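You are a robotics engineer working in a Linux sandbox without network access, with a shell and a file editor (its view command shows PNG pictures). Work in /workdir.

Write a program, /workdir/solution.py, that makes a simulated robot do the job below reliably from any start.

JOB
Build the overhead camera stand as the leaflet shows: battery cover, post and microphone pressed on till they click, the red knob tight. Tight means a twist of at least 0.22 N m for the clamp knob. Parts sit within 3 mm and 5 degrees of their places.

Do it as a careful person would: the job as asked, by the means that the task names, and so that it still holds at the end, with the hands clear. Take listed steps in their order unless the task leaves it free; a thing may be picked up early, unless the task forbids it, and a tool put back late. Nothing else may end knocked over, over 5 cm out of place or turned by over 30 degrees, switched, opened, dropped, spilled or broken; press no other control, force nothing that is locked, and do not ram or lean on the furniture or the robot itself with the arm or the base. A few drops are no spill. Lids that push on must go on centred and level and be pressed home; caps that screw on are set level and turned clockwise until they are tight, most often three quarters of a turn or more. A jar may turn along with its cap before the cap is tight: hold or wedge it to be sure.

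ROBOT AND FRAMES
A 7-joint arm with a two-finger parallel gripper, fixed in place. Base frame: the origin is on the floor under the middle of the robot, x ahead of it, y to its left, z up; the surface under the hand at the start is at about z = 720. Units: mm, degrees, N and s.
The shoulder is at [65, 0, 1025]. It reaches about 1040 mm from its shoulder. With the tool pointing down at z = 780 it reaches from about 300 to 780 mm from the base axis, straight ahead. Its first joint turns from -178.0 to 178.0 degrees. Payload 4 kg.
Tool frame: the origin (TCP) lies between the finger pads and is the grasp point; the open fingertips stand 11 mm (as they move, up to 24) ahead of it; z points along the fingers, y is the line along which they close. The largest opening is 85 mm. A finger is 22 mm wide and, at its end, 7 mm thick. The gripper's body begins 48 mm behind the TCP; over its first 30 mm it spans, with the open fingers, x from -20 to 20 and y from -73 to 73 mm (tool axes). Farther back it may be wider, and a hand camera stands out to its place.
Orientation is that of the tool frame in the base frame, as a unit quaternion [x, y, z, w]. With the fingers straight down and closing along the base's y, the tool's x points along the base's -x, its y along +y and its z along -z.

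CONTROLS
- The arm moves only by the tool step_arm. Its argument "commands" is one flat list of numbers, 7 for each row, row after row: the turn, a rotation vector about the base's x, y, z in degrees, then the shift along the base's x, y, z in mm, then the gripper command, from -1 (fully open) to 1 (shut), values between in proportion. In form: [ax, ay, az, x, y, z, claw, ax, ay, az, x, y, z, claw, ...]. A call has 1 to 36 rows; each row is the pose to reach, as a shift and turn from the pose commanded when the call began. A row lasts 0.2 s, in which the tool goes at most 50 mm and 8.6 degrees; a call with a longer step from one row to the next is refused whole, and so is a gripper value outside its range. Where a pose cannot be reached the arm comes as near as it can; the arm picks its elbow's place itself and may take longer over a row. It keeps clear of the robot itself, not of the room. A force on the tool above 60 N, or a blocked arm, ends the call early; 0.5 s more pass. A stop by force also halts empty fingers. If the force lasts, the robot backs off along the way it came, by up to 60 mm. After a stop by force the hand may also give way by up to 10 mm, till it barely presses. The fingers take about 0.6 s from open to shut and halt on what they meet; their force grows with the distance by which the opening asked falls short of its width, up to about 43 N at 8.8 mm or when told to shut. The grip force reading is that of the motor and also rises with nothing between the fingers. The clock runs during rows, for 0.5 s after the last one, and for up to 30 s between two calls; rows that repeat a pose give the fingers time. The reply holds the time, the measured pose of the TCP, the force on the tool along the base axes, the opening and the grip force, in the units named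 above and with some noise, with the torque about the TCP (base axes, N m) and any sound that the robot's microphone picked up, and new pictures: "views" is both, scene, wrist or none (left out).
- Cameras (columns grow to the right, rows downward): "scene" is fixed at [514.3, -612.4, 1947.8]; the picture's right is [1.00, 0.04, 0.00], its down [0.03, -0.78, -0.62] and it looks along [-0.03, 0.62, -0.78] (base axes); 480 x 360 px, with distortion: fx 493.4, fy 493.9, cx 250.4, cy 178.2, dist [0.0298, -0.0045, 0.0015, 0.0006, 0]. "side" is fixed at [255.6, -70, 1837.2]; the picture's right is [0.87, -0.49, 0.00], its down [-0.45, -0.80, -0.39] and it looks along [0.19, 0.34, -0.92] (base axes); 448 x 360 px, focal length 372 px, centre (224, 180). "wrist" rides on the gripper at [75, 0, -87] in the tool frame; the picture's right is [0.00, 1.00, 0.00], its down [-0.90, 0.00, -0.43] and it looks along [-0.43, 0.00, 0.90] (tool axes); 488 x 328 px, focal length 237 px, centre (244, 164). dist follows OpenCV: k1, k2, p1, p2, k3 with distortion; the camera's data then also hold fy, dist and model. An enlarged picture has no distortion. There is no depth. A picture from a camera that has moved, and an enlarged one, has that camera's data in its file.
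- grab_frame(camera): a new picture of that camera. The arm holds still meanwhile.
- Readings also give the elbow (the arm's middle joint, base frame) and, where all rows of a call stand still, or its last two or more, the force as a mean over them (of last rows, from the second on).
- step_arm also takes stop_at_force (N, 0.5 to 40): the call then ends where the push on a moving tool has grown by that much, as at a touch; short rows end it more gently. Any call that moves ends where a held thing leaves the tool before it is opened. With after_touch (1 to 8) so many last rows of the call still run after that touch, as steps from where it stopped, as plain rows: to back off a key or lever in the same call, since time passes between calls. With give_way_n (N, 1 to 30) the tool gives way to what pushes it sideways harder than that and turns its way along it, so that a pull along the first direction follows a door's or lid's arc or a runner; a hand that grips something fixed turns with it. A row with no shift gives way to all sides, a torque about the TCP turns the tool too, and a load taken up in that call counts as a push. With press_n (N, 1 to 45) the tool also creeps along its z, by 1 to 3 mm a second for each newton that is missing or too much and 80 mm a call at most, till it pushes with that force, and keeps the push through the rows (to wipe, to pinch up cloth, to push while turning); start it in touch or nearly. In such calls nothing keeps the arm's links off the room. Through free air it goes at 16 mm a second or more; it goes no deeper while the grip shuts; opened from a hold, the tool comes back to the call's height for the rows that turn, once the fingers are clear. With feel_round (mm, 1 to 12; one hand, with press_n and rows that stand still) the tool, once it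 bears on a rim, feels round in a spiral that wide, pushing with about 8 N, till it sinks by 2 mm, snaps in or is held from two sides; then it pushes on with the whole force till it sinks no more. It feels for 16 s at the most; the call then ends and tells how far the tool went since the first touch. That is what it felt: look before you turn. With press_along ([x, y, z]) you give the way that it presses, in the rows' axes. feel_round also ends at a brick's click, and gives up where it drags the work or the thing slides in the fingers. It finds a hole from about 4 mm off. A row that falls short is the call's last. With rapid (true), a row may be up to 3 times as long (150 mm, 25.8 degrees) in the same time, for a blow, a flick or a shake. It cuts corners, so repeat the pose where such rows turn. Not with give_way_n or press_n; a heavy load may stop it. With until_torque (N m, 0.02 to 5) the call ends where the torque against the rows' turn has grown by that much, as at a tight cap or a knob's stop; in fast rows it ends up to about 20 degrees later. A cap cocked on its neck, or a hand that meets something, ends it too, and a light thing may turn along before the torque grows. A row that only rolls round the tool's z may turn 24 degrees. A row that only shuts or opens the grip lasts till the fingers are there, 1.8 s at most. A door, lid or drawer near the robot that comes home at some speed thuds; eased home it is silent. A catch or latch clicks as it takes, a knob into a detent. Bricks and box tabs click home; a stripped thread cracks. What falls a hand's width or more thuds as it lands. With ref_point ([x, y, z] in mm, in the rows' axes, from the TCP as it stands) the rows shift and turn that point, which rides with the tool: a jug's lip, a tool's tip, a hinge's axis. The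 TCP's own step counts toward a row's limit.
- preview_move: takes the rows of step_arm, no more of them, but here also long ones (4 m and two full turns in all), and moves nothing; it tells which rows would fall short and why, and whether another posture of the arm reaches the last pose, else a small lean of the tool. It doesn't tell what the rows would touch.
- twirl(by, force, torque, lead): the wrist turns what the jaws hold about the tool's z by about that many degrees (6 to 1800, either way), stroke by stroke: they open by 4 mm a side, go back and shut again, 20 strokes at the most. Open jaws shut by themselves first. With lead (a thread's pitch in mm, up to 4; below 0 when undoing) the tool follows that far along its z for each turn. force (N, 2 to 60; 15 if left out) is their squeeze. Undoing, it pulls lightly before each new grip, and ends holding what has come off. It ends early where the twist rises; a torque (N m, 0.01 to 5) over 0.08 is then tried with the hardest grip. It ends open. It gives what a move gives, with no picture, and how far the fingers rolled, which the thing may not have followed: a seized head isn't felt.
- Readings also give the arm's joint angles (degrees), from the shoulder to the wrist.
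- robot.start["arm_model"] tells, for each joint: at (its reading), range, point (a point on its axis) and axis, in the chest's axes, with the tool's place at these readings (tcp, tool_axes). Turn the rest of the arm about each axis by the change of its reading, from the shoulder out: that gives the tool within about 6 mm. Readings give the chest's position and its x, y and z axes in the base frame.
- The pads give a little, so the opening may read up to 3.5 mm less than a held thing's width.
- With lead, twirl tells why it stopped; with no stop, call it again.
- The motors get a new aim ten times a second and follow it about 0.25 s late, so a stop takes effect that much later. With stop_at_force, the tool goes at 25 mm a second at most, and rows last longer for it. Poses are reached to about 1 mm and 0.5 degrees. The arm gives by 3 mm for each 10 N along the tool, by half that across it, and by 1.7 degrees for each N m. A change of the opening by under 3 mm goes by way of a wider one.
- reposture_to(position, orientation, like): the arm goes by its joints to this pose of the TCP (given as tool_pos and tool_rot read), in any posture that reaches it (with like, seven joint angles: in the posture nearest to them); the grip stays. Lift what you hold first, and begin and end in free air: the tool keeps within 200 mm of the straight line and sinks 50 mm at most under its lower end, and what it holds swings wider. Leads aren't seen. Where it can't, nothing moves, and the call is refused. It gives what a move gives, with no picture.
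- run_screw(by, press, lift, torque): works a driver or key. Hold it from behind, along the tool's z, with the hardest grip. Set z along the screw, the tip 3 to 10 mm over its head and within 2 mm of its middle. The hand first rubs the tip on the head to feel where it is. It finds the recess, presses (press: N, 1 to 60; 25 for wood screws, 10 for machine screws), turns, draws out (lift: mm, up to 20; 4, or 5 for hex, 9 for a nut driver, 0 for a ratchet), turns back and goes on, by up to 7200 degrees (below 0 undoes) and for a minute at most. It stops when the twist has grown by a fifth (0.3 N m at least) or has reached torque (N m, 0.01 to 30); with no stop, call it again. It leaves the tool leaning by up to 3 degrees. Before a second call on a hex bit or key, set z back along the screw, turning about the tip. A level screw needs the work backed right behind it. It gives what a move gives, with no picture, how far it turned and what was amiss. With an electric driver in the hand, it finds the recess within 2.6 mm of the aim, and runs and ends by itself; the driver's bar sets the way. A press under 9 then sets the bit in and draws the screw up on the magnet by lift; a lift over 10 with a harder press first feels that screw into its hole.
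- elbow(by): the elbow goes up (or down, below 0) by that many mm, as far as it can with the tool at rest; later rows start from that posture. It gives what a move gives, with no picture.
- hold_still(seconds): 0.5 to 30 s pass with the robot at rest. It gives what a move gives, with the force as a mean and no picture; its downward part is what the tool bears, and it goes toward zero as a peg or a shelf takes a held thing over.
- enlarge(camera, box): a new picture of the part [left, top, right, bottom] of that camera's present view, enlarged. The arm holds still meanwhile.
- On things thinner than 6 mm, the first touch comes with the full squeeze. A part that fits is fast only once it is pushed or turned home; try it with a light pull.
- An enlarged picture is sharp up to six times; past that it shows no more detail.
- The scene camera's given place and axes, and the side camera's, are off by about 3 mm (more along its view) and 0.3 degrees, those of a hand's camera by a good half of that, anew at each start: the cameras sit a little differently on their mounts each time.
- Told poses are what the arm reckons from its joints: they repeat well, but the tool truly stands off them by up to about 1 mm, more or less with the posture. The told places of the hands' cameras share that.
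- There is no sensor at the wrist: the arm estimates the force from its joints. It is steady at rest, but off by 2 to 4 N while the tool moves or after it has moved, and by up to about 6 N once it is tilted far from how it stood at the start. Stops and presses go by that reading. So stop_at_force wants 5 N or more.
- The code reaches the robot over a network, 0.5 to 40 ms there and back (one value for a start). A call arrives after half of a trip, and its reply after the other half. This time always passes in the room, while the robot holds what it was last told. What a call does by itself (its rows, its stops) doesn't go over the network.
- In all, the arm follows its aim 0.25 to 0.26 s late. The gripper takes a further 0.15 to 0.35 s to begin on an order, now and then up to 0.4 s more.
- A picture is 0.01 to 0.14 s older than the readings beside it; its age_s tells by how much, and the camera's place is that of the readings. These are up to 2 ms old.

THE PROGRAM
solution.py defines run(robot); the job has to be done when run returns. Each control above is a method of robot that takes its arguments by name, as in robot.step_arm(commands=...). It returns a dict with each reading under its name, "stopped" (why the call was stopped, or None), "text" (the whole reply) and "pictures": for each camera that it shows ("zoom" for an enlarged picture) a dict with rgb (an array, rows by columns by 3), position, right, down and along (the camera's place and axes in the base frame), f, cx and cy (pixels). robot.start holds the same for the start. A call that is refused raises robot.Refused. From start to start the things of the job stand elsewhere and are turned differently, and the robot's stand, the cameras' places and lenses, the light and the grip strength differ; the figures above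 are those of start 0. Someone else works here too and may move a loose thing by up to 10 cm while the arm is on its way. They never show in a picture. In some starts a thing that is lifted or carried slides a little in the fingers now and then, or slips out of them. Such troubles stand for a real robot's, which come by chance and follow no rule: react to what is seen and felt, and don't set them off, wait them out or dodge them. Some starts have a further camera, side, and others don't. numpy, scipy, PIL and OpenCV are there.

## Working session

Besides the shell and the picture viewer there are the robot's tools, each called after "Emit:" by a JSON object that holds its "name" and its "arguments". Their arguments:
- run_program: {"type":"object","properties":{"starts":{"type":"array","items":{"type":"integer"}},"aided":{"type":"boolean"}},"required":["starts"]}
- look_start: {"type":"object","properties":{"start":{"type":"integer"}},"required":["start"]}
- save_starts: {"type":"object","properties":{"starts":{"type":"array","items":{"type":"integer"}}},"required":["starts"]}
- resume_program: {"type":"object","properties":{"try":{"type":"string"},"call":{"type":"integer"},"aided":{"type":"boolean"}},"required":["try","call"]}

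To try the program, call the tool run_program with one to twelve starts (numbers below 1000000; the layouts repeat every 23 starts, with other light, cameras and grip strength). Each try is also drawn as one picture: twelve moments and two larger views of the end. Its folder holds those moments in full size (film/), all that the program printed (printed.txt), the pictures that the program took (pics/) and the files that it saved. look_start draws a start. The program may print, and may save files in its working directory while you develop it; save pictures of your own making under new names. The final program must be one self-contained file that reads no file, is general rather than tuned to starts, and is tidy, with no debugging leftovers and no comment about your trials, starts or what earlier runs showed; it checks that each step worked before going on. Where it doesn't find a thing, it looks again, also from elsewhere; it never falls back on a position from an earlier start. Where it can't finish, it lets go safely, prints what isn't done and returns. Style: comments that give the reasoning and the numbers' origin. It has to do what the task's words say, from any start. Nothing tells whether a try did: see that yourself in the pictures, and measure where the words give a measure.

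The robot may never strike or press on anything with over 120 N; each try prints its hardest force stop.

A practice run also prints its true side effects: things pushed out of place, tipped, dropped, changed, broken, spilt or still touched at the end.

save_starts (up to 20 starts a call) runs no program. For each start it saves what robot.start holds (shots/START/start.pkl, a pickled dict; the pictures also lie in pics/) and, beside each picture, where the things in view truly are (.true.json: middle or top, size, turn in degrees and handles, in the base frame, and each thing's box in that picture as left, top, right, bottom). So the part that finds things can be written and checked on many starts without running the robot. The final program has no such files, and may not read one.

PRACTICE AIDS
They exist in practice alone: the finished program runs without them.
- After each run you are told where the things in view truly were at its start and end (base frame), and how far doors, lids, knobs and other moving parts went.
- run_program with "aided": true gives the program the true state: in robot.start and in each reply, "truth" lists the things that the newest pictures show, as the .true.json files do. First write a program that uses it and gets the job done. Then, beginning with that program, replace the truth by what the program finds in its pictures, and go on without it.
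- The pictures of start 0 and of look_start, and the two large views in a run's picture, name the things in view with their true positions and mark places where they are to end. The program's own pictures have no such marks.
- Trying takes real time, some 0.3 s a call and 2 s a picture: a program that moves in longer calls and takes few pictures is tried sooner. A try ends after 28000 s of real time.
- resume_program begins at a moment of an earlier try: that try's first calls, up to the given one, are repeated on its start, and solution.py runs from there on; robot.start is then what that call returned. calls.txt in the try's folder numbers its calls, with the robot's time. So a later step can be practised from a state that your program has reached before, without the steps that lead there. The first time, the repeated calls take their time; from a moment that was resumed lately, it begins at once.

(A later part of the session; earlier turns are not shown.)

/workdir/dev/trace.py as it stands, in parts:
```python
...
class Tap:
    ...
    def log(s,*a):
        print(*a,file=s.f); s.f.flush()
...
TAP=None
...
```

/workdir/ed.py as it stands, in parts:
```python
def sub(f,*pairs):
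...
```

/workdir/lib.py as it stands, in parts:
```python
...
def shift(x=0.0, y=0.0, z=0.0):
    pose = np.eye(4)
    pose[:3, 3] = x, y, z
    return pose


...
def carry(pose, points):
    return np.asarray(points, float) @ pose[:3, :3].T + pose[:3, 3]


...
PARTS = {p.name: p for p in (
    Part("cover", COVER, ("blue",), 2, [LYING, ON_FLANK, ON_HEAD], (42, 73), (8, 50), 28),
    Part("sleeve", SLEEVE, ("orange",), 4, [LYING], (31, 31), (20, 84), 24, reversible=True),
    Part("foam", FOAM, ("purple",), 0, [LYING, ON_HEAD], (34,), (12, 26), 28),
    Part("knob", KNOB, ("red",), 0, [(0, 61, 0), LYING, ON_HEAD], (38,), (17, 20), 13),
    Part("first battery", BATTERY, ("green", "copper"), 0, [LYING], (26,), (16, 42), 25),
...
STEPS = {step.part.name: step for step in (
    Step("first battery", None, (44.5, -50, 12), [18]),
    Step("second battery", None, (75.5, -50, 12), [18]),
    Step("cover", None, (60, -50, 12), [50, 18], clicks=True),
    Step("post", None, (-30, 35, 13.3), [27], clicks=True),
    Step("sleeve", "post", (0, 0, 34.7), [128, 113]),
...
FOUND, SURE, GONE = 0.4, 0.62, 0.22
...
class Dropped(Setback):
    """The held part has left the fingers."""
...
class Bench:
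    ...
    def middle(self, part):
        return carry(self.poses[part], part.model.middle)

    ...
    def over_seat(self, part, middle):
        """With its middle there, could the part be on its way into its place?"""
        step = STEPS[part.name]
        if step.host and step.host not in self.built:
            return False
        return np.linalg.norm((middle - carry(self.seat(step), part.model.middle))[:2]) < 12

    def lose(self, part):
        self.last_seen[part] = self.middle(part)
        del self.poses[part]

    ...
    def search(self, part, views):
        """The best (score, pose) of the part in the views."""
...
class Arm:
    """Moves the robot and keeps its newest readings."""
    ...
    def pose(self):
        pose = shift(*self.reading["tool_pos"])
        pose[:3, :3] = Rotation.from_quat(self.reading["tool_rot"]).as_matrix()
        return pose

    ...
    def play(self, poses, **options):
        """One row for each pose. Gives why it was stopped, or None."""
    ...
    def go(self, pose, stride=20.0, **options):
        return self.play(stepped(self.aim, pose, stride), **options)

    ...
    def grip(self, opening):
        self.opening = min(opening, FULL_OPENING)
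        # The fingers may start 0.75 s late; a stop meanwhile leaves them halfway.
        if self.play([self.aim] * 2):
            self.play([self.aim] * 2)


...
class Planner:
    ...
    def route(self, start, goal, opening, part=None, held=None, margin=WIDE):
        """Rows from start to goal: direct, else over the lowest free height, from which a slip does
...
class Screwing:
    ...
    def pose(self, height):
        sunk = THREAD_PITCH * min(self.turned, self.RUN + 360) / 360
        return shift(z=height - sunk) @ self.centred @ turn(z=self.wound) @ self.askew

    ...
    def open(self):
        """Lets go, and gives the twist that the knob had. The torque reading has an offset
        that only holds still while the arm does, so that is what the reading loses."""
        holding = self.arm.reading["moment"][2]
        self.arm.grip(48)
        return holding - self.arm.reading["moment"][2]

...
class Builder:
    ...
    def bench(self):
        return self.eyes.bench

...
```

```bash
cd /workdir && cat src/b_models.py build.py ed.py; cat dev/l.sh dev/s.sh dev/c.sh; ls runs/022_start8; cat tr.py
```

```text
# ------------------------------------------------------------------ models
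# Sizes are measured from enlarged pictures of the parts. Each part's origin is
# under its middle (the boom's: under its square hole), with z up as it is built in.

BOARD = Model([box(390, 150, (-12, 0), "wood", 2), box((-207.6, -172.4), (52.4, 87.6), (0, 28), "wood"),
               rod(13.6, (0, 14), "wood", -350, 70),
               rod(12, (0, 8), "wood", 190, -70), rod(3.7, (8, 16), "wood", 190, -70)],
              above=[oblong(10.7, 10.7, 28, -190, 70)], coarsest=20)
TABLE = Model([box(2000, 2000, (-60, -12))], coarsest=500)  # in the board's frame

BASE = Model([box(130, 80, (0, 12), "dark", 3),
              box((-47, -13), (18, 52), (12, 40), "dark", 1),
              box((27, 93), (-67.5, -32.5), (12, 30), "dark"),
              rod(13.6, (12, 28), "dark", -95, -50)],
             above=[oblong(35.2, 35.2, 12.4, 88, 35), oblong(10.7, 10.7, 39.8, -30, 35),
                    oblong(33, 17.5, 30, 60, -50), circle(13.6, 30, 44.5, -50), circle(13.6, 30, 75.5, -50),
                    circle(13.6, 28, -95, -50), circle(10.8, 28, -95, -50)])

BATTERY = Model([lathe([(12, 0), (12.9, 1), (12.9, 36)], "green"),
                 lathe([(12.9, 36), (12.9, 47.7), (12, 48.7)], "copper"), rod(3.3, (48.7, 50))],
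                above=[circle(12, 48.7)])
COVER = Model([box(36.5, 21.1, (0, 56), "blue", 0.6)],
              above=[oblong(36.3, 20.9, 56)], below=[oblong(34, 18.5, 0)], plain=[oblong(34, 18.5, 56)])
POST = Model([box(10, 10, (0, 26), None, 1), box(16, 16, (26, 34), None, 1), box(10, 10, (34, 147.5), None, 1),
              lathe([(4, 147.5), (4, 162), (3, 163)])],
             above=[oblong(8.6, 8.6, 147.5), oblong(15.4, 15.4, 34)], below=[oblong(9.4, 9.4, 0), oblong(15.4, 15.4, 26)])
SLEEVE = Model([box(15.5, 15.5, (0, 92), "orange", 0.8)],
               above=[oblong(10.8, 10.8, 92)], below=[oblong(10.8, 10.8, 0)])
BOOM = Model([box(17.5, 17.5, (0, 22), "dark", 0.8), box((17.5, 150), 25, (0, 10), "dark", 0.5),
              box((-84, -17.5), 14, (0, 10), "dark", 0.5), box((93, 150), (22, 25), (10, 16), "dark"),
              box((93, 150), (-25, -22), (10, 16), "dark"), lathe([(4, 10), (4, 36.5), (2.5, 38)], None, -68)],
             above=[oblong(11, 11, 22), circle(13.8, 10, 57), circle(16, 10, 118)],
             below=[oblong(11, 11, 0), circle(13.8, 0, 57), circle(16, 0, 118)])
WASHER = Model([rod(16, (0, 3))], above=[circle(4.5, 3)], below=[circle(4.5, 0)])
KNOB = Model([rod(11, (0, 12), "red"), lathe([(16.8, 12), (18.3, 13.5), (18.3, 24), (16.3, 26)], "red")],
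             below=[circle(4.5, 0)])
WEIGHT = Model([lathe([(19, 0), (20, 1), (20, 21), (19, 22)], "brass")],
               above=[circle(5.8, 22), circle(19, 22)], below=[circle(5.8, 0), circle(19, 0)])
LAMP = Model([lathe([(11.8, 0), (13, 1.2), (13, 12)], "white"), lathe([(19, 12), (19, 28), (16, 32)], "yellow")],
             above=[circle(5, 32), circle(16, 32)])
CAMERA = Model([lathe([(13.5, 0), (15, 1.5), (15, 16)], "dark"), box(29, 21, (16, 44), "white", 3),
                box(23, 16, (44, 44.3), "black")])
MIC = Model([lathe([(8, 0), (9, 1), (9, 55)], "black"), lathe([(9, 55), (9, 73), (7, 75)])],
            above=[circle(7, 75)])
FOAM = Model([lathe([(14, 0), (17, 3), (17, 28), (16, 33), (13, 37.5), (7, 40)], "purple")],
             below=[circle(10, 0)], plain=[circle(10, 40)])
# An A3 sheet with five by three framed pictures, leaning back by 27 degrees from its lower edge.
LEAFLET = Model([box(210, (0, 297), (-4, 0), "busy")], coarsest=15,
                above=[oblong(x, y, 0, y=142.5) for x, y in ((41, 133.5), (122, 133.5), (203, 133.5), (203, 44.5))])
LEAFLET_LEAN = turn(x=63)
LEAFLET_FOOT = Model([box(210, (0, 193), (0, 2))], coarsest=10)
BASE_ON_BOARD = shift(0, 55)
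# Board, base and the base's white pad as they look from afar.
WORKPLACE = Model([box(390, 150, (-12, 0), "wood"), box(130, (-25, 135), (0, 12), "dark"),
                   box((53, 123), (55, 125), (12, 13), "white")])


def squashed(model, width):
    """A soft part's model as it looks between pads that far apart."""
    return Model([Solid(s.corners * (1, width / model.size[1], 1), s.colour, s.is_round) for s in model.solids])


def fingertips(opening):
    """How far the tips stand ahead of the TCP: 11 to 24 mm, as they swing on links 57 mm long."""
    return min(np.sqrt(57.15 ** 2 - (opening / 2 - 5) ** 2) - 32.2, 24.0)


@functools.lru_cache(None)
def hand(opening):
    """The hand in the tool frame, at an opening in whole millimetres."""
    tip, half = fingertips(opening), opening / 2
    # From the fingertip back: the pad's end, the pad, its two knuckles, the two links.
    finger = ((11, half, half + 7.5, tip, tip - 7), (11, half, half + 14, tip - 7, tip - 38),
              (19.5, half + 2, half + 16, tip - 40, tip - 52), (14, half + 12, half + 33, tip - 40, tip - 62),
              (19.5, half / 2 + 8, half + 10, tip - 52, -50), (14, 30, half / 4 + 63, tip - 62, -95))
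    # The palm, the wrist, its cable box, the hand camera and that camera's bracket.
    body = [box(20, 42, (-100, -48)), rod(38, (-135, -100)), rod(46, (-355, -135)), box((-55, -32), 25, (-122, -83)),
            box((64, 98), 15, (-118, -84)), box((35, 75), 45, (-170, -118))]
    return Model([box(wide, (side * inner, side * outer), (near, far))
                  for side in (-1, 1) for wide, inner, outer, near, far in finger] + body, coarsest=14)


@functools.lru_cache(None)
def fingers(opening):
    """What the hand camera sees of the hand: the fingers and the palm."""
    return Model(hand(opening).solids[:13], coarsest=50)


class Part:
    """A kind of part.

    colours: what to search the bench for.
    sides: how often it repeats in a full turn about z (0: round).
    rests: the turns from upright in which it can lie still on a flat surface.
    widths: across its y and, if it can be gripped that way too, across its x.
    waist: between which heights the pads can take it.
    depth: how far the fingertips reach down over its top to fit it. That is as
        deep as the stand leaves room for when the part is home.
    reversible: it is the same upside down.
    """

    def __init__(self, name, model, colours, sides, rests, widths, waist, depth, reversible=False):
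        self.name, self.model, self.colours, self.sides = name, model, colours, sides
        self.rests = [np.eye(4)] + [turn(*r) for r in rests]
        self.widths, self.waist, self.depth, self.reversible = widths, waist, depth, reversible
        self.top = max(s.middle[2] + s.half[2] for s in model.solids if (abs(s.middle) < s.half)[:2].all())

    def spins(self):
        """The turns about z after which it looks the same."""
        return range(0, 360, 360 // self.sides if self.sides else 15)


LYING, ON_FLANK, ON_HEAD = (0, 90, 0), (90, 0, 0), (0, 180, 0)
PARTS = {p.name: p for p in (
    Part("cover", COVER, ("blue",), 2, [LYING, ON_FLANK, ON_HEAD], (42, 73), (8, 50), 28),
    Part("sleeve", SLEEVE, ("orange",), 4, [LYING], (31, 31), (20, 84), 24, reversible=True),
    Part("foam", FOAM, ("purple",), 0, [LYING, ON_HEAD], (34,), (12, 26), 28),
    Part("knob", KNOB, ("red",), 0, [(0, 61, 0), LYING, ON_HEAD], (38,), (17, 20), 13),
    Part("first battery", BATTERY, ("green", "copper"), 0, [LYING], (26,), (16, 42), 25),
    Part("second battery", BATTERY, ("green", "copper"), 0, [LYING], (26,), (16, 42), 25),
    Part("boom", BOOM, ("dark",), 1, [(0, 174.2, 0)], (35,), (8, 16), 19),
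    Part("lamp", LAMP, ("yellow",), 0, [(0, 60, 0), LYING, ON_HEAD], (38,), (17, 23), 17),
    Part("weight", WEIGHT, ("brass",), 0, [LYING], (40,), (9, 14), 16, reversible=True),
    Part("mic", MIC, ("busy",), 0, [LYING], (18,), (25, 65), 32),
    Part("washer", WASHER, ("busy",), 0, [], (32,), (1.5, 1.5), 8, reversible=True),
    Part("camera", CAMERA, ("busy",), 2, [(0, 49, 0), LYING, ON_FLANK, ON_HEAD], (42, 58), (25, 35), 19),
    Part("post", POST, ("busy",), 4, [(0, 93, 0)], (20, 20), (11, 135), 45))}
# The board has a cup for the microphone and a peg for the washer.
HOLDERS = {PARTS["mic"]: (-350, 70, 14), PARTS["washer"]: (190, -70, 10)}


class Step:
    """A picture of the leaflet.

    host: the part that this one goes on (None: the base). place: its origin in the host's frame.
    bears: how far over that place the hand can take it by lowering alone.
    entries: the heights over that at which it could land on a rim or a tip.
    roll: how the wrist is best turned for it.
    """

    def __init__(self, name, host, place, entries, clicks=False, bears=0.0, roll=0):
        self.part, self.host, self.place = PARTS[name], PARTS.get(host), shift(*place)
        self.entries, self.clicks, self.bears, self.roll = entries, clicks, bears, roll


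THREAD_PITCH, THREAD_LENGTH = 1.25, 7.5  # M8; how far the knob runs down from where it first bears
STEPS = {step.part.name: step for step in (
    Step("first battery", None, (44.5, -50, 12), [18]),
    Step("second battery", None, (75.5, -50, 12), [18]),
    Step("cover", None, (60, -50, 12), [50, 18], clicks=True),
    Step("post", None, (-30, 35, 13.3), [27], clicks=True),
    Step("sleeve", "post", (0, 0, 34.7), [128, 113]),
    Step("boom", "post", (0, 0, 126.7), [36, 21]),
    # The fingertips stand 5 mm past it, so it slides the last of the way by itself.
    Step("washer", "post", (0, 0, 148.7), [9.5], bears=4.5),
    # Set on with the wrist wound back, so that the first stroke is a long one.
    Step("knob", "post", (0, 0, 151.5), [4], bears=THREAD_LENGTH, roll=120),
    Step("weight", "boom", (-68, 0, 10), [28]),
    Step("lamp", "boom", (57, 0, -2), [12]),
    Step("camera", "boom", (118, 0, -6), [16, 6]),
    Step("mic", None, (-95, -50, 12), [16], clicks=True),
    # Squeezed oval, it only takes the microphone's tip unless it is pushed.
    Step("foam", "mic", (0, 0, 49), [4], bears=22))}


import glob,sys
src=''.join(open(f).read() for f in sorted(glob.glob('/workdir/src/[a-z]_*.py')))
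open('/workdir/lib.py','w').write(src)
if len(sys.argv)>1:
    extra=''.join(open(f).read() for f in sys.argv[1:] if f!='final')
    open('/workdir/solution.py','w').write(src.rstrip()+'\n'+('\n\n'+extra if extra else ''))
def sub(f,*pairs):
    import glob
    p=glob.glob('/workdir/src/%s_*.py'%f)[0] if len(f)==1 else f; s=open(p).read()
    for a,b in zip(pairs[::2],pairs[1::2]):
        if isinstance(a,tuple):
            i=s.index(a[0]); j=s.index(a[1],i+1) if a[1] else len(s); s=s[:i]+b+s[j:]
        else:
            assert s.count(a)==1,(s.count(a),a)
            s=s.replace(a,b)
    open(p,'w').write(s)
#!/bin/bash
# usage: l.sh run from to  (call numbers) ; compact log
awk -v a=$2 -v b=$3 '/^    \. /{n=$2} n>=a&&n<=b' /workdir/runs/$1/log.txt | sed -e 's/, /,/g; s/  */ /g; s/\[ /[/g; s/ \]/]/g; s/stopped in row/STOP/; s/the force on the tool changed by.*as/force/; s/out of reach,approached as far as the arm can/OOR/' | cut -c1-${4:-230}
#!/bin/bash
# usage: s.sh run part [maxlines] : story of one part without the moves
awk -v p="> do $2" 'index($0,"> do ")==1{on=index($0,p)==1} on' /workdir/runs/$1/log.txt | awk '!/^    \. / || /stopped|heard|reach/' | grep -v "^ *< \(pick\|release\|fetch\|let_go\|set_down\|do\)\|^ *> \(fetch\|release\|let_go\)\|! \(fetch\|do\)${M:-\|match}" | sed 's/ j \[[^]]*\]//; s/, /,/g; s/  */ /g; s/ Mz [-0-9.]*//; s/\[ /[/g; s/ cpu [0-9]//; s/= None//; s/out of reach,approached as far as the arm can/OOR/' | cut -c1-150 | head -${3:-60}
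#!/bin/bash
# compact filter
sed 's/ j \[[^]]*\]//; s/, /,/g; s/  */ /g; s/\[ /[/g; s/ cpu [0-9]*//; s/= None//; s/out of reach,approached as far as the arm can/OOR/; s/stopped in row/STOP/; s/the force on the tool changed.*/force/; s/ step / /' | cut -c1-${1:-140}
calls.txt
film
film.png
log.txt
pics
printed.txt
solution.py
trace.pkl
from lib import *
import pickle,sys,time
from mont import mont
from data import draw
np.set_printoptions(suppress=True,precision=2,linewidth=150)
MOD={k.lower():v for k,v in list(globals().items()) if isinstance(v,Model)}
def LF(l): return l if l[2,2]<.6 else l@turn(x=90)
class Run:
    def __init__(s,name):
        d=pickle.load(open(f'/workdir/runs/{name}/trace.pkl','rb')); s.shots={c['n']:c for c in d['shots']}; s.states=d['states']; s.fits=d['fits']
    def state(s,n,name=None):
        ks=[k for k in s.states if k[0]<=n and name in (None,k[1])]
        return s.states[ks[-1]]
    def bench(s,n,name=None):
        st=s.state(n,name); b=Bench(st['board'],LF(st['leaflet'])); b.base=st['base']; b.poses={PARTS[k]:v for k,v in st['poses'].items()}; b.built=[PARTS[k] for k in st['built']]; return b
    def tool(s,n):
        c=s.shots[n]; T=shift(*c['tool_pos']); T[:3,:3]=c['tool_R']; return T
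    def view(s,n,err=None):
        c=dict(s.shots[n]); c['rgb']=cv2.imdecode(c['png'],1); st=s.state(10**9)
        if c['cam']!='wrist': return View(c,camera_pose(c))
        v=View(c,camera_pose(c)@(st['error'] if err is None else err),[(fingers(min(85,round(c['width']))),s.tool(n))]); v.n=n
        if st['grey'] is not None: v.grey=st['grey']
        return v
    def ns(s,tag): return [n for n,c in s.shots.items() if tag in c['tag']]
    def best(s,n):
        f=[f for f in s.fits if n in f[4]]
        by={}
        for x in f:
            if x[2] not in by or x[5]>by[x[2]][5]: by[x[2]]=x
        return list(by.values())
    def show(s,n,overlay=True,scale=1):
        b=s.best(n); im=draw(s.view(n),[(MOD[x[2]],x[3]) for x in b] if overlay else [],scale)
        cv2.putText(im,'%d %s %s'%(n,s.shots[n]['tag'].split('/')[-1],' '.join('%.2f'%x[5] for x in b)),(3,12),0,.45,(0,0,255),1); return im
if __name__=='__main__':
    ims=[]
    for a in sys.argv[1:]:
        if 'start' in a: R=Run(a)
        elif a.lstrip('-').isdigit(): ims.append(R.show(abs(int(a)),a[0]!='-'))
        else: ims+=[R.show(n) for n in R.ns(a)]
    mont(ims[:12],'tmp/v.png',3 if len(ims)!=4 else 2)
```

```bash
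cd /workdir && cat runs/022_start8/printed.txt | head -20; dev/s.sh 022_start8 foam 70; sed -n 20,75p src/f_plan.py
```

```text
foam: there is no way to set it down
foam: it has slipped out of the fingers
foam: there is no room to grip it
foam: there is no room to grip it
foam: there is no room to grip it
foam: there is no room to grip it
foam: there is no room to grip it
foam: there is no room to grip it
Gave up: there is no room to grip it
Not done: foam
> do foam @ 511
 < look_closely foam = True 
 < fitting_grip foam  
 > stand_up foam @ 517
 < righting foam = grip(pitch 90 tcp [-10. 0. 19.] open 58 lift [0. 0. 35.]) 90 
 > pick foam grip(pitch 90 tcp [-10. 0. 19.] open 58 lift [0. 0. 35.]) @ 517
 > set_down 90 @ 523
 < look_at_held  held [-18.2 0.3 9. ] [57.3 -0. ]
 < look_at_held  held [-17.8 0.7 8.5] [57.3 -0. ]
 < stand_up foam = True 
 < search foam = 0.61 [691.5 -34.6 748.5]/90 ERR [-0.6 2.4 0.5] tilt 90.0/90 yaw 20.9/180.0
 < look_closely foam = True 
 < fitting_grip foam  
 > stand_up foam @ 537
 < righting foam = grip(pitch 50 tcp [-7. 0. 25.] open 58 lift [0. 0. 35.]) 0 
 > pick foam grip(pitch 50 tcp [-7. 0. 25.] open 58 lift [0. 0. 35.]) @ 537
 > set_down 0 @ 543
 < look_at_held  held [-13. 0.4 21.3] [44.3 -0.1]
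 . 546 elbo 0 200 t 895.5 [691.1,-48.0,785.5] F [0.3,1.6,-0.4] w 29.1 1.6 {'OOR': 'row 1'}
 < look_at_held  held [-12. -0. 21.1] [44.2 -0. ]
 ! set_down SETBACK there is no way to set it down
 ! stand_up SETBACK there is no way to set it down
> recover foam there is no way to set it down @ 547
 > set_down 0 @ 547
 < look_at_held  held [-11.6 0. 20.8] [44. 0.]
 ! set_down SETBACK there is no way to set it down
 > set_down 90 @ 548
 < look_at_held  held [-11.3 0. 20.7] [43.8 0. ]
 . 551 elbo 0 200 t 900.6 [690.9,-58.7,786.8] F [-0.3,0.8,-0.1] w 29.1 1.6 {'OOR': 'row 1'}
 < look_at_held  held [-12. 0.3 20.3] [43.6 -0. ]
 < find_base  ERR [-0.4 1.3 -0.4] tilt 0.1/0 yaw -45.0/-45.0
< recover foam  
> do foam @ 561
 . 563 elbo 0 200 t 920.7 [686.3,-6.3,898.2] F [-0.1,0.6,0.1] w 43.1 0.1 {'OOR': 'row 1'}
 < look_closely foam = True 
 < fitting_grip foam  
 > stand_up foam @ 568
 < righting foam = grip(pitch 50 tcp [-7. 0. 25.] open 58 lift [0. 0. 35.]) 0 
 > pick foam grip(pitch 50 tcp [-7. 0. 25.] open 58 lift [0. 0. 35.]) @ 568
 > set_down 0 @ 574
 < look_at_held  held [14.7 0.2 21.8] [-44.1 -0. ]
 < look_at_held  held [14.7 0. 21.2] [-44.6 -0. ]
 < stand_up foam = True 
 < search foam = 0.58 [690.9 -57.2 731.5]/0 ERR [-0.1 0.8 -0.5] tilt 0.0/0 yaw 150.3/105.0
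 < look_closely foam = True 
 < fitting_grip foam = grip(pitch 0 tcp [0. 0. 36.] open 58 lift [0. 0. 35.]) 
 > pick foam grip(pitch 0 tcp [0. 0. 36.] open 58 lift [0. 0. 35.]) @ 586
 > take_aim foam @ 592
 < look_at_host mic  
 < look_at_held  held [0.4 0.2 36.5] [-0.2 0.3]
 < take_aim foam = [444. 311.3 851.1]/180 ERR [-0.4 0.8 -0.9] tilt 0.5/0 yaw -45.0/-16.0
 > lower foam [444. 311.3 851.1]/180 @ 596
 < lower foam = True 
 . 601 step 12 12.0 t 981.5 [444.2,311.7,850.1] F [1.2,0.6,0.9] w 28.8 0.9 stopped in row 4: the held thing left the tool; the commande 
> recover foam it has slipped out of the fingers @ 601
 < find_base  ERR [-0.7 1.2 -0.5] tilt 0.1/0 yaw -45.0/-45.0
 > work_down foam @ 606
 > inspect foam @ 606
 < inspect foam = False 
 > close_round [444.2 311.5 805.2]/0 34 @ 610
 < close_round [444.2 311.5 805.2]/0  
 > push_on foam @ 618
 < push_on foam  
 > inspect foam @ 621
 < inspect foam = False 
 < work_down foam = False 
 < search foam = 0.00 None 
 < look_round [444. 311. 813.]  
< recover foam  
> do foam @ 629
    """Chooses grips, viewpoints and ways among the things on the bench as they stand now.
    `spare` scales the margins: a grip is chosen with the full ones, so that it
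    still works with smaller ones once the part sits a little otherwise in the hand."""

    def __init__(self, bench, without=None, spare=1.0):
        self.bench, self.things, self.spare = bench, bench.things(without), spare
        # The heights of table, board and base are known well, so the fingertips may come within 1 mm.
        sunk = shift(z=1 - NARROW)
        self.obstacles = Bulk([(model, sunk @ pose if model in (TABLE, BOARD, BASE) else pose)
                               for model, pose in self.things + [(TABLE, bench.board)]])

    def room(self, tool, opening, part=None, held=None):
        room = self.obstacles.gap(hand(opening).skin, tool)
        return min(room, self.obstacles.gap(part.model.skin, tool @ held)) if part else room

    def clear(self, a, b, opening):
        """Can the empty hand go straight from a to b?"""
        count = int(np.linalg.norm((b - a)[:3, 3]) / 12) + 2
        return (in_reach(a, self.spare) and in_reach(b, self.spare)
                and all(self.room(pose, opening) >= self.spare * NARROW for pose in straight(a, b, np.linspace(0, 1, count))))

    def route(self, start, goal, opening, part=None, held=None, margin=WIDE):
        """Rows from start to goal: direct, else over the lowest free height, from which a slip does
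        least harm. Where no way has the full margin, a narrower one is taken, and more slowly."""
        def raised(pose, height):
            pose = shift(z=max(height - pose[2, 3], 0)) @ pose
            while posture(pose)[0] > 724:
                pose = shift(*5 * unit(SHOULDER[:2] - pose[:2, 3] + WRIST_TO_TOOL * pose[:2, 2])) @ pose
            return pose

        def free(pose):
            # Next to its ends the way can't be wider than it is there.
            needed = min(room - 1 + 0.2 * (np.linalg.norm((pose - end)[:2, 3]) + np.linalg.norm(turn_between(pose, end)))
                         for end, room in ends)
            return in_reach(pose, 0) and self.room(pose, opening, part, held) >= min(needed, margin)

        def open_way(a, b):
            return all(free(pose) for pose in stepped(a, b, 15, swung))

        def emerged(pose):
            # From under an overhang the hand first backs off: along its fingers, or level.
            ways = [-pose[:3, 2], *circle(1, 0)[::4]]
            backed = (shift(*far * way) @ pose for far in range(0, 240, 40) for way in ways[:1 + far])
            return next((p for p in backed if open_way(p, raised(p, BOARD_TOP + 260)) and open_way(pose, p)), pose)

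        ends = [(end, min(self.room(end, opening, part, held), NARROW + 1)) for end in (start, goal)]
        near, far = emerged(start), emerged(goal)
        heights = np.arange(min(start[2, 3], goal[2, 3]) + 30, 1250, 30)
        for corners in [[start, goal]] + [[start, near, raised(near, h), raised(far, h), far, goal] for h in heights]:
            legs = [(a, b) for a, b in zip(corners, corners[1:]) if not np.allclose(a, b)] or [(start, goal)]
            if all(open_way(a, b) for a, b in legs):
                # Each corner is asked for twice, so that the lagging arm gets there before it turns off.
                return [pose for a, b in legs for pose in stepped(a, b, margin * (2 if part else 2.5), swung) + [b]]
        if margin > NARROW:
            return self.route(start, goal, opening, part, held, NARROW)
        raise Setback("there is no free way for the hand")
```

```bash
cd /workdir && cat > tmp/q.py <<'EOF'
from ed import sub
sub('h', """            bench.poses[part], bench.last_seen[part] = free, carry(seat, model.middle)
            return False
""", """            bench.lose(part)
            if free_score > GONE / 2:
                bench.poses[part] = free
            return False
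""",
"if not (seated or bench.over_seat(part, bench.middle(part))):",
"if not (seated or part in bench.poses and bench.over_seat(part, bench.middle(part))):")
EOF
python3 -c "exec(open('tmp/q.py').read())"
cat > dev/x3.py <<'EOF'
import os
_m=re.search(r'(\d+)_start(\d+)',os.getcwd())
_seed=int(_m[2]) if _m else 99
_rng=np.random.default_rng(_seed+int(_m[1]) if _m else None)
_victims=set(_rng.choice(list(STEPS),3,replace=False)) if _seed>=46 else set()
print('cwd',os.getcwd(),'practice drops',[str(v) for v in _victims])
_travel=travel
def travel(arm,planner,goal,opening=None):
    if arm.part and arm.part.name in _victims and TAP.stack[-1].startswith('take_aim'):
        _victims.discard(arm.part.name)
        rows=planner.route(arm.aim,goal,arm.width,arm.part,arm.held); k=max(1,int(len(rows)*_rng.uniform(.3,1.0)))
        arm.play(rows[:k]); part,arm.part=arm.part,None; o=arm.opening
        arm.grip(arm.width+8); arm.grip(o); arm.part=part; TAP.log('## injected drop',part.name); print('(practice drop)',end=' ')
        raise Dropped("it has slipped out of the fingers")
    return _travel(arm,planner,goal,opening)
EOF
python3 build.py dev/trace.py
cat > tmp/q.py <<'EOF'
from lib import *
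class R:
    start=dict(tool_pos=[500,0,900],tool_rot=[1,0,0,0],width=29,finger_force=1.0,stopped=None)
    n=0; pos=np.array([500.,0,900])
    def step_arm(s,commands,**k):
        rows=np.reshape(commands,(-1,7)); s.n+=1; print(len(rows),rows[-1])
        if s.n<3:
            s.pos=s.pos+rows[2,3:6]
            return dict(s.start,tool_pos=list(s.pos),stopped='stopped in row 4: the held thing left the tool; the commanded')
        s.pos=s.pos+rows[-1,3:6]
        return dict(s.start,tool_pos=list(s.pos))
a=Arm(R()); a.part=PARTS['foam']; a.opening=29
print(a.go(shift(z=-17)@a.aim,1.5,stop_at_force=12), a.aim[:3,3], a.pose[:3,3])
EOF
python3 -c "exec(open('tmp/q.py').read())"; grep -n "^import\|^from" lib.py
```

```text
12 [  0.       0.       0.       0.       0.     -17.       0.3176]
9 [  0.       0.       0.       0.       0.     -12.75     0.3176]
6 [ 0.      0.      0.      0.      0.     -8.5     0.3176]
None [500.   0. 883.] [500.   0. 883.]
13:import contextlib
14:import functools
15:import itertools
16:import re
18:import cv2
19:import numpy as np
20:from scipy.spatial import cKDTree
21:from scipy.spatial.transform import Rotation
```

```bash
cd /workdir && grep -n "bench.lose(part)" src/h_build.py && grep -n "part in bench.poses and" src/h_build.py && grep -c "practice drop" solution.py; grep -c "class Tap" solution.py; python3 -c "import ast;ast.parse(open('solution.py').read());print('ok')"; ls runs | tail -3; free -m | head -2
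```

```text
398:            bench.lose(part)
446:        self.bench.lose(part)
304:            if not (seated or part in bench.poses and bench.over_seat(part, bench.middle(part))):
0
1
ok
022_start26
022_start6
022_start8
               total        used        free      shared  buff/cache   available
Mem:            3984         329        3714          13         128        3654
```

Emit:
{"name": "run_program", "arguments": {"starts": [23,12,9,31,25,29], "aided": true}}

```text
start 23: the program ran to its end; ended at 1516 s after 911 calls; force stops 0; side effects: none; picture: runs/023_start23/film.png
truly, at the start (base frame, mm): green battery middle [263.0, 501.0, 757.0], turned -74.0 degrees; green battery middle [262.0, 309.0, 757.0], turned 146.0 degrees; spacer sleeve middle [117.0, 318.0, 766.0], turned -135.0 degrees; camera boom middle [262.0, 216.0, 751.0], turned 132.0 degrees; wide washer middle [523.0, 56.0, 741.0], turned -45.0 degrees; brass counterweight middle [747.0, -64.0, 731.0], turned -22.0 degrees; spot lamp middle [843.0, 57.0, 739.0], turned 82.0 degrees; small camera middle [701.0, 154.0, 754.0], turned 120.0 degrees; foam windscreen middle [716.0, 65.0, 752.0], turned 0.0 degrees; battery cover middle [221.0, 629.0, 754.0], turned 0.0 degrees; stand post middle [155.0, 482.0, 813.0], turned 6.0 degrees; clamp knob middle [613.0, -44.0, 745.0], turned 71.0 degrees; pencil microphone middle [240.0, 537.0, 769.0], turned -45.0 degrees
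truly, at the end (base frame, mm): green battery middle [474.0, 212.0, 769.0], turned -140.0 degrees; green battery middle [495.0, 190.0, 769.0], turned 50.0 degrees; spacer sleeve middle [480.0, 325.0, 826.0], turned -140.0 degrees; camera boom middle [502.0, 300.0, 891.0], turned -50.0 degrees; wide washer middle [481.0, 326.0, 895.0], turned -44.0 degrees; brass counterweight middle [438.0, 378.0, 893.0], turned 35.0 degrees; spot lamp middle [518.0, 282.0, 886.0], turned 172.0 degrees; small camera middle [557.0, 236.0, 888.0], turned 130.0 degrees; foam windscreen middle [434.0, 390.0, 760.0], turned 162.0 degrees; battery cover middle [484.0, 201.0, 772.0], turned -45.0 degrees; stand post middle [481.0, 325.0, 826.0], turned -48.0 degrees; clamp knob middle [481.0, 325.0, 910.0], turned -156.0 degrees; pencil microphone middle [449.0, 251.0, 753.0], turned -89.0 degrees; camera stand base middle [477.0, 279.0, 752.0], turned -45.0 degrees; camera parts board middle [438.0, 240.0, 740.0], turned -45.0 degrees
truly, parts that move: door lever turns from 0 (shut) to 40 (open) degrees: -0 at the start, -0 to -0 on the way, -0 at the end
foam: it has slipped out of the fingers
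foam: it has slipped out of the fingers
foam: it has slipped out of the fingers
foam: it doesn't sit in its place
foam: it doesn't sit in its place
foam: it doesn't sit in its place
foam: its place isn't where it was
foam: it doesn't sit in its place
Gave up: it doesn't sit in its place
Not done: foam

start 12: the program ran to its end; ended at 1226 s after 974 calls; force stops 0; side effects: none; picture: runs/023_start12/film.png
truly, at the start (base frame, mm): green battery middle [234.0, 565.0, 745.0], turned -125.0 degrees; green battery middle [230.0, 478.0, 757.0], turned 144.0 degrees; spacer sleeve middle [180.0, 496.0, 766.0], turned -131.0 degrees; camera boom middle [357.0, 197.0, 751.0], turned 142.0 degrees; wide washer middle [593.0, 56.0, 741.0], turned -45.0 degrees; brass counterweight middle [711.0, 31.0, 743.0], turned 35.0 degrees; spot lamp middle [800.0, -89.0, 736.0], turned -95.0 degrees; small camera middle [728.0, -139.0, 742.0], turned -20.0 degrees; foam windscreen middle [530.0, 43.0, 752.0], turned 153.0 degrees; battery cover middle [405.0, 545.0, 760.0], turned 49.0 degrees; stand post middle [550.0, 561.0, 733.0], turned -138.0 degrees; clamp knob middle [795.0, 149.0, 745.0], turned 165.0 degrees; pencil microphone middle [310.0, 537.0, 769.0], turned -45.0 degrees; door lever middle [-271.0, 609.0, 1021.0], turned to -0.0 degrees (shut 0.0, open 40.0)
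truly, at the end (base frame, mm): green battery middle [565.0, 190.0, 769.0], turned 118.0 degrees; green battery middle [544.0, 212.0, 769.0], turned 39.0 degrees; spacer sleeve middle [551.0, 324.0, 826.0], turned -135.0 degrees; camera boom middle [575.0, 301.0, 890.0], turned -45.0 degrees; wide washer middle [312.0, 354.0, 733.0], turned 150.0 degrees; brass counterweight middle [711.0, 31.0, 743.0], turned 35.0 degrees; spot lamp middle [800.0, -89.0, 736.0], turned -95.0 degrees; small camera middle [728.0, -139.0, 742.0], turned -20.0 degrees; foam windscreen middle [530.0, 43.0, 752.0], turned 153.0 degrees; battery cover middle [555.0, 201.0, 772.0], turned -45.0 degrees; stand post middle [551.0, 325.0, 826.0], turned 135.0 degrees; clamp knob middle [796.0, 149.0, 745.0], turned 165.0 degrees; pencil microphone middle [310.0, 537.0, 769.0], turned -45.0 degrees
truly, parts that move: door lever turns from 0 (shut) to 40 (open) degrees: -0 at the start, -0 to -0 on the way, -0 at the end
post: it has slid too far in the fingers
washer: it won't go in
washer: it won't go in
washer: it won't go in
washer: it won't go in
washer: it won't go in
washer: the fingers didn't close on it
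washer: it won't go in
washer: it won't go in
Gave up: it won't go in
Not done: washer, knob, weight, lamp, camera, mic, foam

start 9: the program ran to its end; ended at 1105 s after 670 calls; force stops 0; side effects: none; picture: runs/023_start9/film.png
truly, at the start (base frame, mm): green battery middle [301.0, 322.0, 757.0], turned -21.0 degrees; green battery middle [296.0, 685.0, 745.0], turned -6.0 degrees; spacer sleeve middle [354.0, 620.0, 778.0], turned 126.0 degrees; camera boom middle [447.0, 245.0, 751.0], turned -45.0 degrees; wide washer middle [593.0, 127.0, 741.0], turned -45.0 degrees; brass counterweight middle [508.0, 82.0, 739.0], turned 16.0 degrees; spot lamp middle [794.0, 6.0, 736.0], turned -26.0 degrees; small camera middle [721.0, 185.0, 754.0], turned -112.0 degrees; foam windscreen middle [884.0, 79.0, 736.0], turned 43.0 degrees; battery cover middle [460.0, 569.0, 760.0], turned -178.0 degrees; stand post middle [351.0, 406.0, 813.0], turned -7.0 degrees; clamp knob middle [597.0, 20.0, 745.0], turned 41.0 degrees; pencil microphone middle [310.0, 607.0, 769.0], turned -45.0 degrees; camera parts board middle [508.0, 310.0, 740.0], turned -45.0 degrees
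truly, at the end (base frame, mm): green battery middle [565.0, 263.0, 769.0], turned -99.0 degrees; green battery middle [544.0, 284.0, 769.0], turned -25.0 degrees; spacer sleeve middle [551.0, 397.0, 826.0], turned 133.0 degrees; camera boom middle [574.0, 374.0, 891.0], turned -45.0 degrees; wide washer middle [551.0, 398.0, 895.0], turned -42.0 degrees; brass counterweight middle [504.0, 446.0, 893.0], turned 85.0 degrees; spot lamp middle [590.0, 357.0, 886.0], turned -53.0 degrees; small camera middle [633.0, 314.0, 888.0], turned 134.0 degrees; foam windscreen middle [444.0, 382.0, 813.0], turned 150.0 degrees; battery cover middle [554.0, 273.0, 772.0], turned 135.0 degrees; stand post middle [551.0, 397.0, 826.0], turned -45.0 degrees; clamp knob middle [551.0, 397.0, 910.0], turned -180.0 degrees; pencil microphone middle [445.0, 383.0, 782.0], turned -24.0 degrees; camera parts board middle [508.0, 311.0, 740.0], turned -45.0 degrees; camera stand base middle [547.0, 351.0, 752.0], turned -45.0 degrees
first battery: it has been moved
The stand is built.

start 31: the program ran to its end; ended at 980 s after 589 calls; force stops 0; side effects: none; picture: runs/023_start31/film.png
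truly, at the start (base frame, mm): green battery middle [266.0, 465.0, 757.0], turned 105.0 degrees; green battery middle [229.0, 345.0, 757.0], turned -51.0 degrees; spacer sleeve middle [370.0, 289.0, 778.0], turned -151.0 degrees; camera boom middle [435.0, 147.0, 751.0], turned -17.0 degrees; wide washer middle [593.0, 56.0, 741.0], turned -45.0 degrees; brass counterweight middle [765.0, 122.0, 743.0], turned 44.0 degrees; spot lamp middle [619.0, -102.0, 736.0], turned -3.0 degrees; small camera middle [890.0, 47.0, 742.0], turned 116.0 degrees; foam windscreen middle [750.0, -126.0, 736.0], turned -134.0 degrees; battery cover middle [407.0, 546.0, 760.0], turned 13.0 degrees; stand post middle [468.0, 464.0, 813.0], turned -141.0 degrees; clamp knob middle [538.0, -20.0, 733.0], turned 101.0 degrees; pencil microphone middle [310.0, 537.0, 769.0], turned -45.0 degrees; camera parts board middle [508.0, 240.0, 740.0], turned -45.0 degrees; camera stand base middle [547.0, 279.0, 752.0], turned -45.0 degrees
truly, at the end (base frame, mm): green battery middle [543.0, 212.0, 769.0], turned 76.0 degrees; green battery middle [565.0, 190.0, 769.0], turned -164.0 degrees; spacer sleeve middle [550.0, 325.0, 826.0], turned -136.0 degrees; camera boom middle [574.0, 301.0, 891.0], turned -46.0 degrees; wide washer middle [551.0, 326.0, 895.0], turned -52.0 degrees; brass counterweight middle [503.0, 375.0, 893.0], turned 44.0 degrees; spot lamp middle [591.0, 284.0, 886.0], turned -5.0 degrees; small camera middle [632.0, 240.0, 888.0], turned 134.0 degrees; foam windscreen middle [444.0, 310.0, 813.0], turned 152.0 degrees; battery cover middle [554.0, 201.0, 772.0], turned -45.0 degrees; stand post middle [551.0, 325.0, 826.0], turned -135.0 degrees; clamp knob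 middle [551.0, 325.0, 910.0], turned -138.0 degrees; pencil microphone middle [445.0, 311.0, 782.0], turned -24.0 degrees; camera parts board middle [508.0, 240.0, 740.0], turned -45.0 degrees; camera stand base middle [547.0, 279.0, 752.0], turned -45.0 degrees
truly, parts that move: door lever turns from 0 (shut) to 40 (open) degrees: -0 at the start, -0 to -0 on the way, -0 at the end
foam: it has slipped out of the fingers
The stand is built.

start 25: the program ran to its end; ended at 1087 s after 651 calls; force stops 0; side effects: none; picture: runs/023_start25/film.png
truly, at the start (base frame, mm): green battery middle [698.0, 205.0, 745.0], turned -44.0 degrees; green battery middle [539.0, 398.0, 757.0], turned -34.0 degrees; spacer sleeve middle [412.0, 373.0, 778.0], turned -122.0 degrees; camera boom middle [464.0, 234.0, 751.0], turned 0.0 degrees; wide washer middle [459.0, -130.0, 741.0], turned -90.0 degrees; brass counterweight middle [622.0, -246.0, 743.0], turned -104.0 degrees; spot lamp middle [750.0, -307.0, 736.0], turned 145.0 degrees; small camera middle [650.0, -167.0, 754.0], turned 2.0 degrees; foam windscreen middle [544.0, -348.0, 740.0], turned 30.0 degrees; battery cover middle [538.0, 498.0, 741.0], turned 1.0 degrees; stand post middle [622.0, 551.0, 733.0], turned 96.0 degrees; clamp knob middle [401.0, -182.0, 745.0], turned -134.0 degrees; pencil microphone middle [599.0, 410.0, 769.0], turned -90.0 degrees; camera parts board middle [529.0, 60.0, 740.0], turned -90.0 degrees; camera stand base middle [584.0, 60.0, 752.0], turned -90.0 degrees; camera stand leaflet middle [842.0, 150.0, 853.0], turned -91.0 degrees
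truly, at the end (base frame, mm): green battery middle [534.0, 16.0, 769.0], turned -74.0 degrees; green battery middle [534.0, -15.0, 769.0], turned -162.0 degrees; spacer sleeve middle [619.0, 90.0, 826.0], turned 179.0 degrees; camera boom middle [620.0, 58.0, 891.0], turned -90.0 degrees; wide washer middle [620.0, 91.0, 895.0], turned -156.0 degrees; brass counterweight middle [620.0, 158.0, 893.0], turned -42.0 degrees; spot lamp middle [619.0, 34.0, 886.0], turned -87.0 degrees; small camera middle [620.0, -27.0, 888.0], turned -90.0 degrees; foam windscreen middle [534.0, 155.0, 813.0], turned 88.0 degrees; battery cover middle [534.0, 0.0, 772.0], turned -90.0 degrees; stand post middle [619.0, 90.0, 826.0], turned -90.0 degrees; clamp knob middle [619.0, 90.0, 910.0], turned -3.0 degrees; pencil microphone middle [534.0, 155.0, 782.0], turned -90.0 degrees; camera parts board middle [529.0, 60.0, 740.0], turned -90.0 degrees; camera stand base middle [584.0, 60.0, 752.0], turned -90.0 degrees
cover: it has been moved
The stand is built.

start 29: the program ran to its end; ended at 855 s after 528 calls; force stops 0; side effects: none; picture: runs/023_start29/film.png
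truly, at the start (base frame, mm): green battery middle [115.0, 422.0, 757.0], turned 177.0 degrees; green battery middle [385.0, 574.0, 757.0], turned -115.0 degrees; spacer sleeve middle [53.0, 587.0, 736.0], turned 56.0 degrees; camera boom middle [316.0, 227.0, 751.0], turned -48.0 degrees; wide washer middle [523.0, 127.0, 741.0], turned -45.0 degrees; brass counterweight middle [700.0, 256.0, 743.0], turned 57.0 degrees; spot lamp middle [727.0, 106.0, 748.0], turned 42.0 degrees; small camera middle [675.0, -56.0, 742.0], turned -44.0 degrees; foam windscreen middle [428.0, 84.0, 740.0], turned -39.0 degrees; battery cover middle [320.0, 677.0, 755.0], turned -128.0 degrees; stand post middle [339.0, 301.0, 813.0], turned -157.0 degrees; clamp knob middle [645.0, 119.0, 745.0], turned 95.0 degrees; pencil microphone middle [240.0, 607.0, 769.0], turned -45.0 degrees; camera parts board middle [438.0, 311.0, 740.0], turned -45.0 degrees; camera stand base middle [477.0, 349.0, 752.0], turned -45.0 degrees
truly, at the end (base frame, mm): green battery middle [494.0, 262.0, 769.0], turned 49.0 degrees; spacer sleeve middle [481.0, 395.0, 826.0], turned 45.0 degrees; camera boom middle [503.0, 373.0, 891.0], turned -46.0 degrees; wide washer middle [480.0, 396.0, 895.0], turned -54.0 degrees; brass counterweight middle [433.0, 445.0, 893.0], turned 73.0 degrees; spot lamp middle [521.0, 356.0, 886.0], turned 21.0 degrees; small camera middle [563.0, 313.0, 888.0], turned -45.0 degrees; foam windscreen middle [374.0, 381.0, 813.0], turned -3.0 degrees; battery cover middle [484.0, 272.0, 772.0], turned 135.0 degrees; stand post middle [480.0, 396.0, 826.0], turned -135.0 degrees; clamp knob middle [480.0, 396.0, 910.0], turned -141.0 degrees; pencil microphone middle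 [374.0, 381.0, 782.0], turned -33.0 degrees; camera parts board middle [438.0, 311.0, 740.0], turned -45.0 degrees; camera stand base middle [477.0, 350.0, 752.0], turned -45.0 degrees
The stand is built.
```

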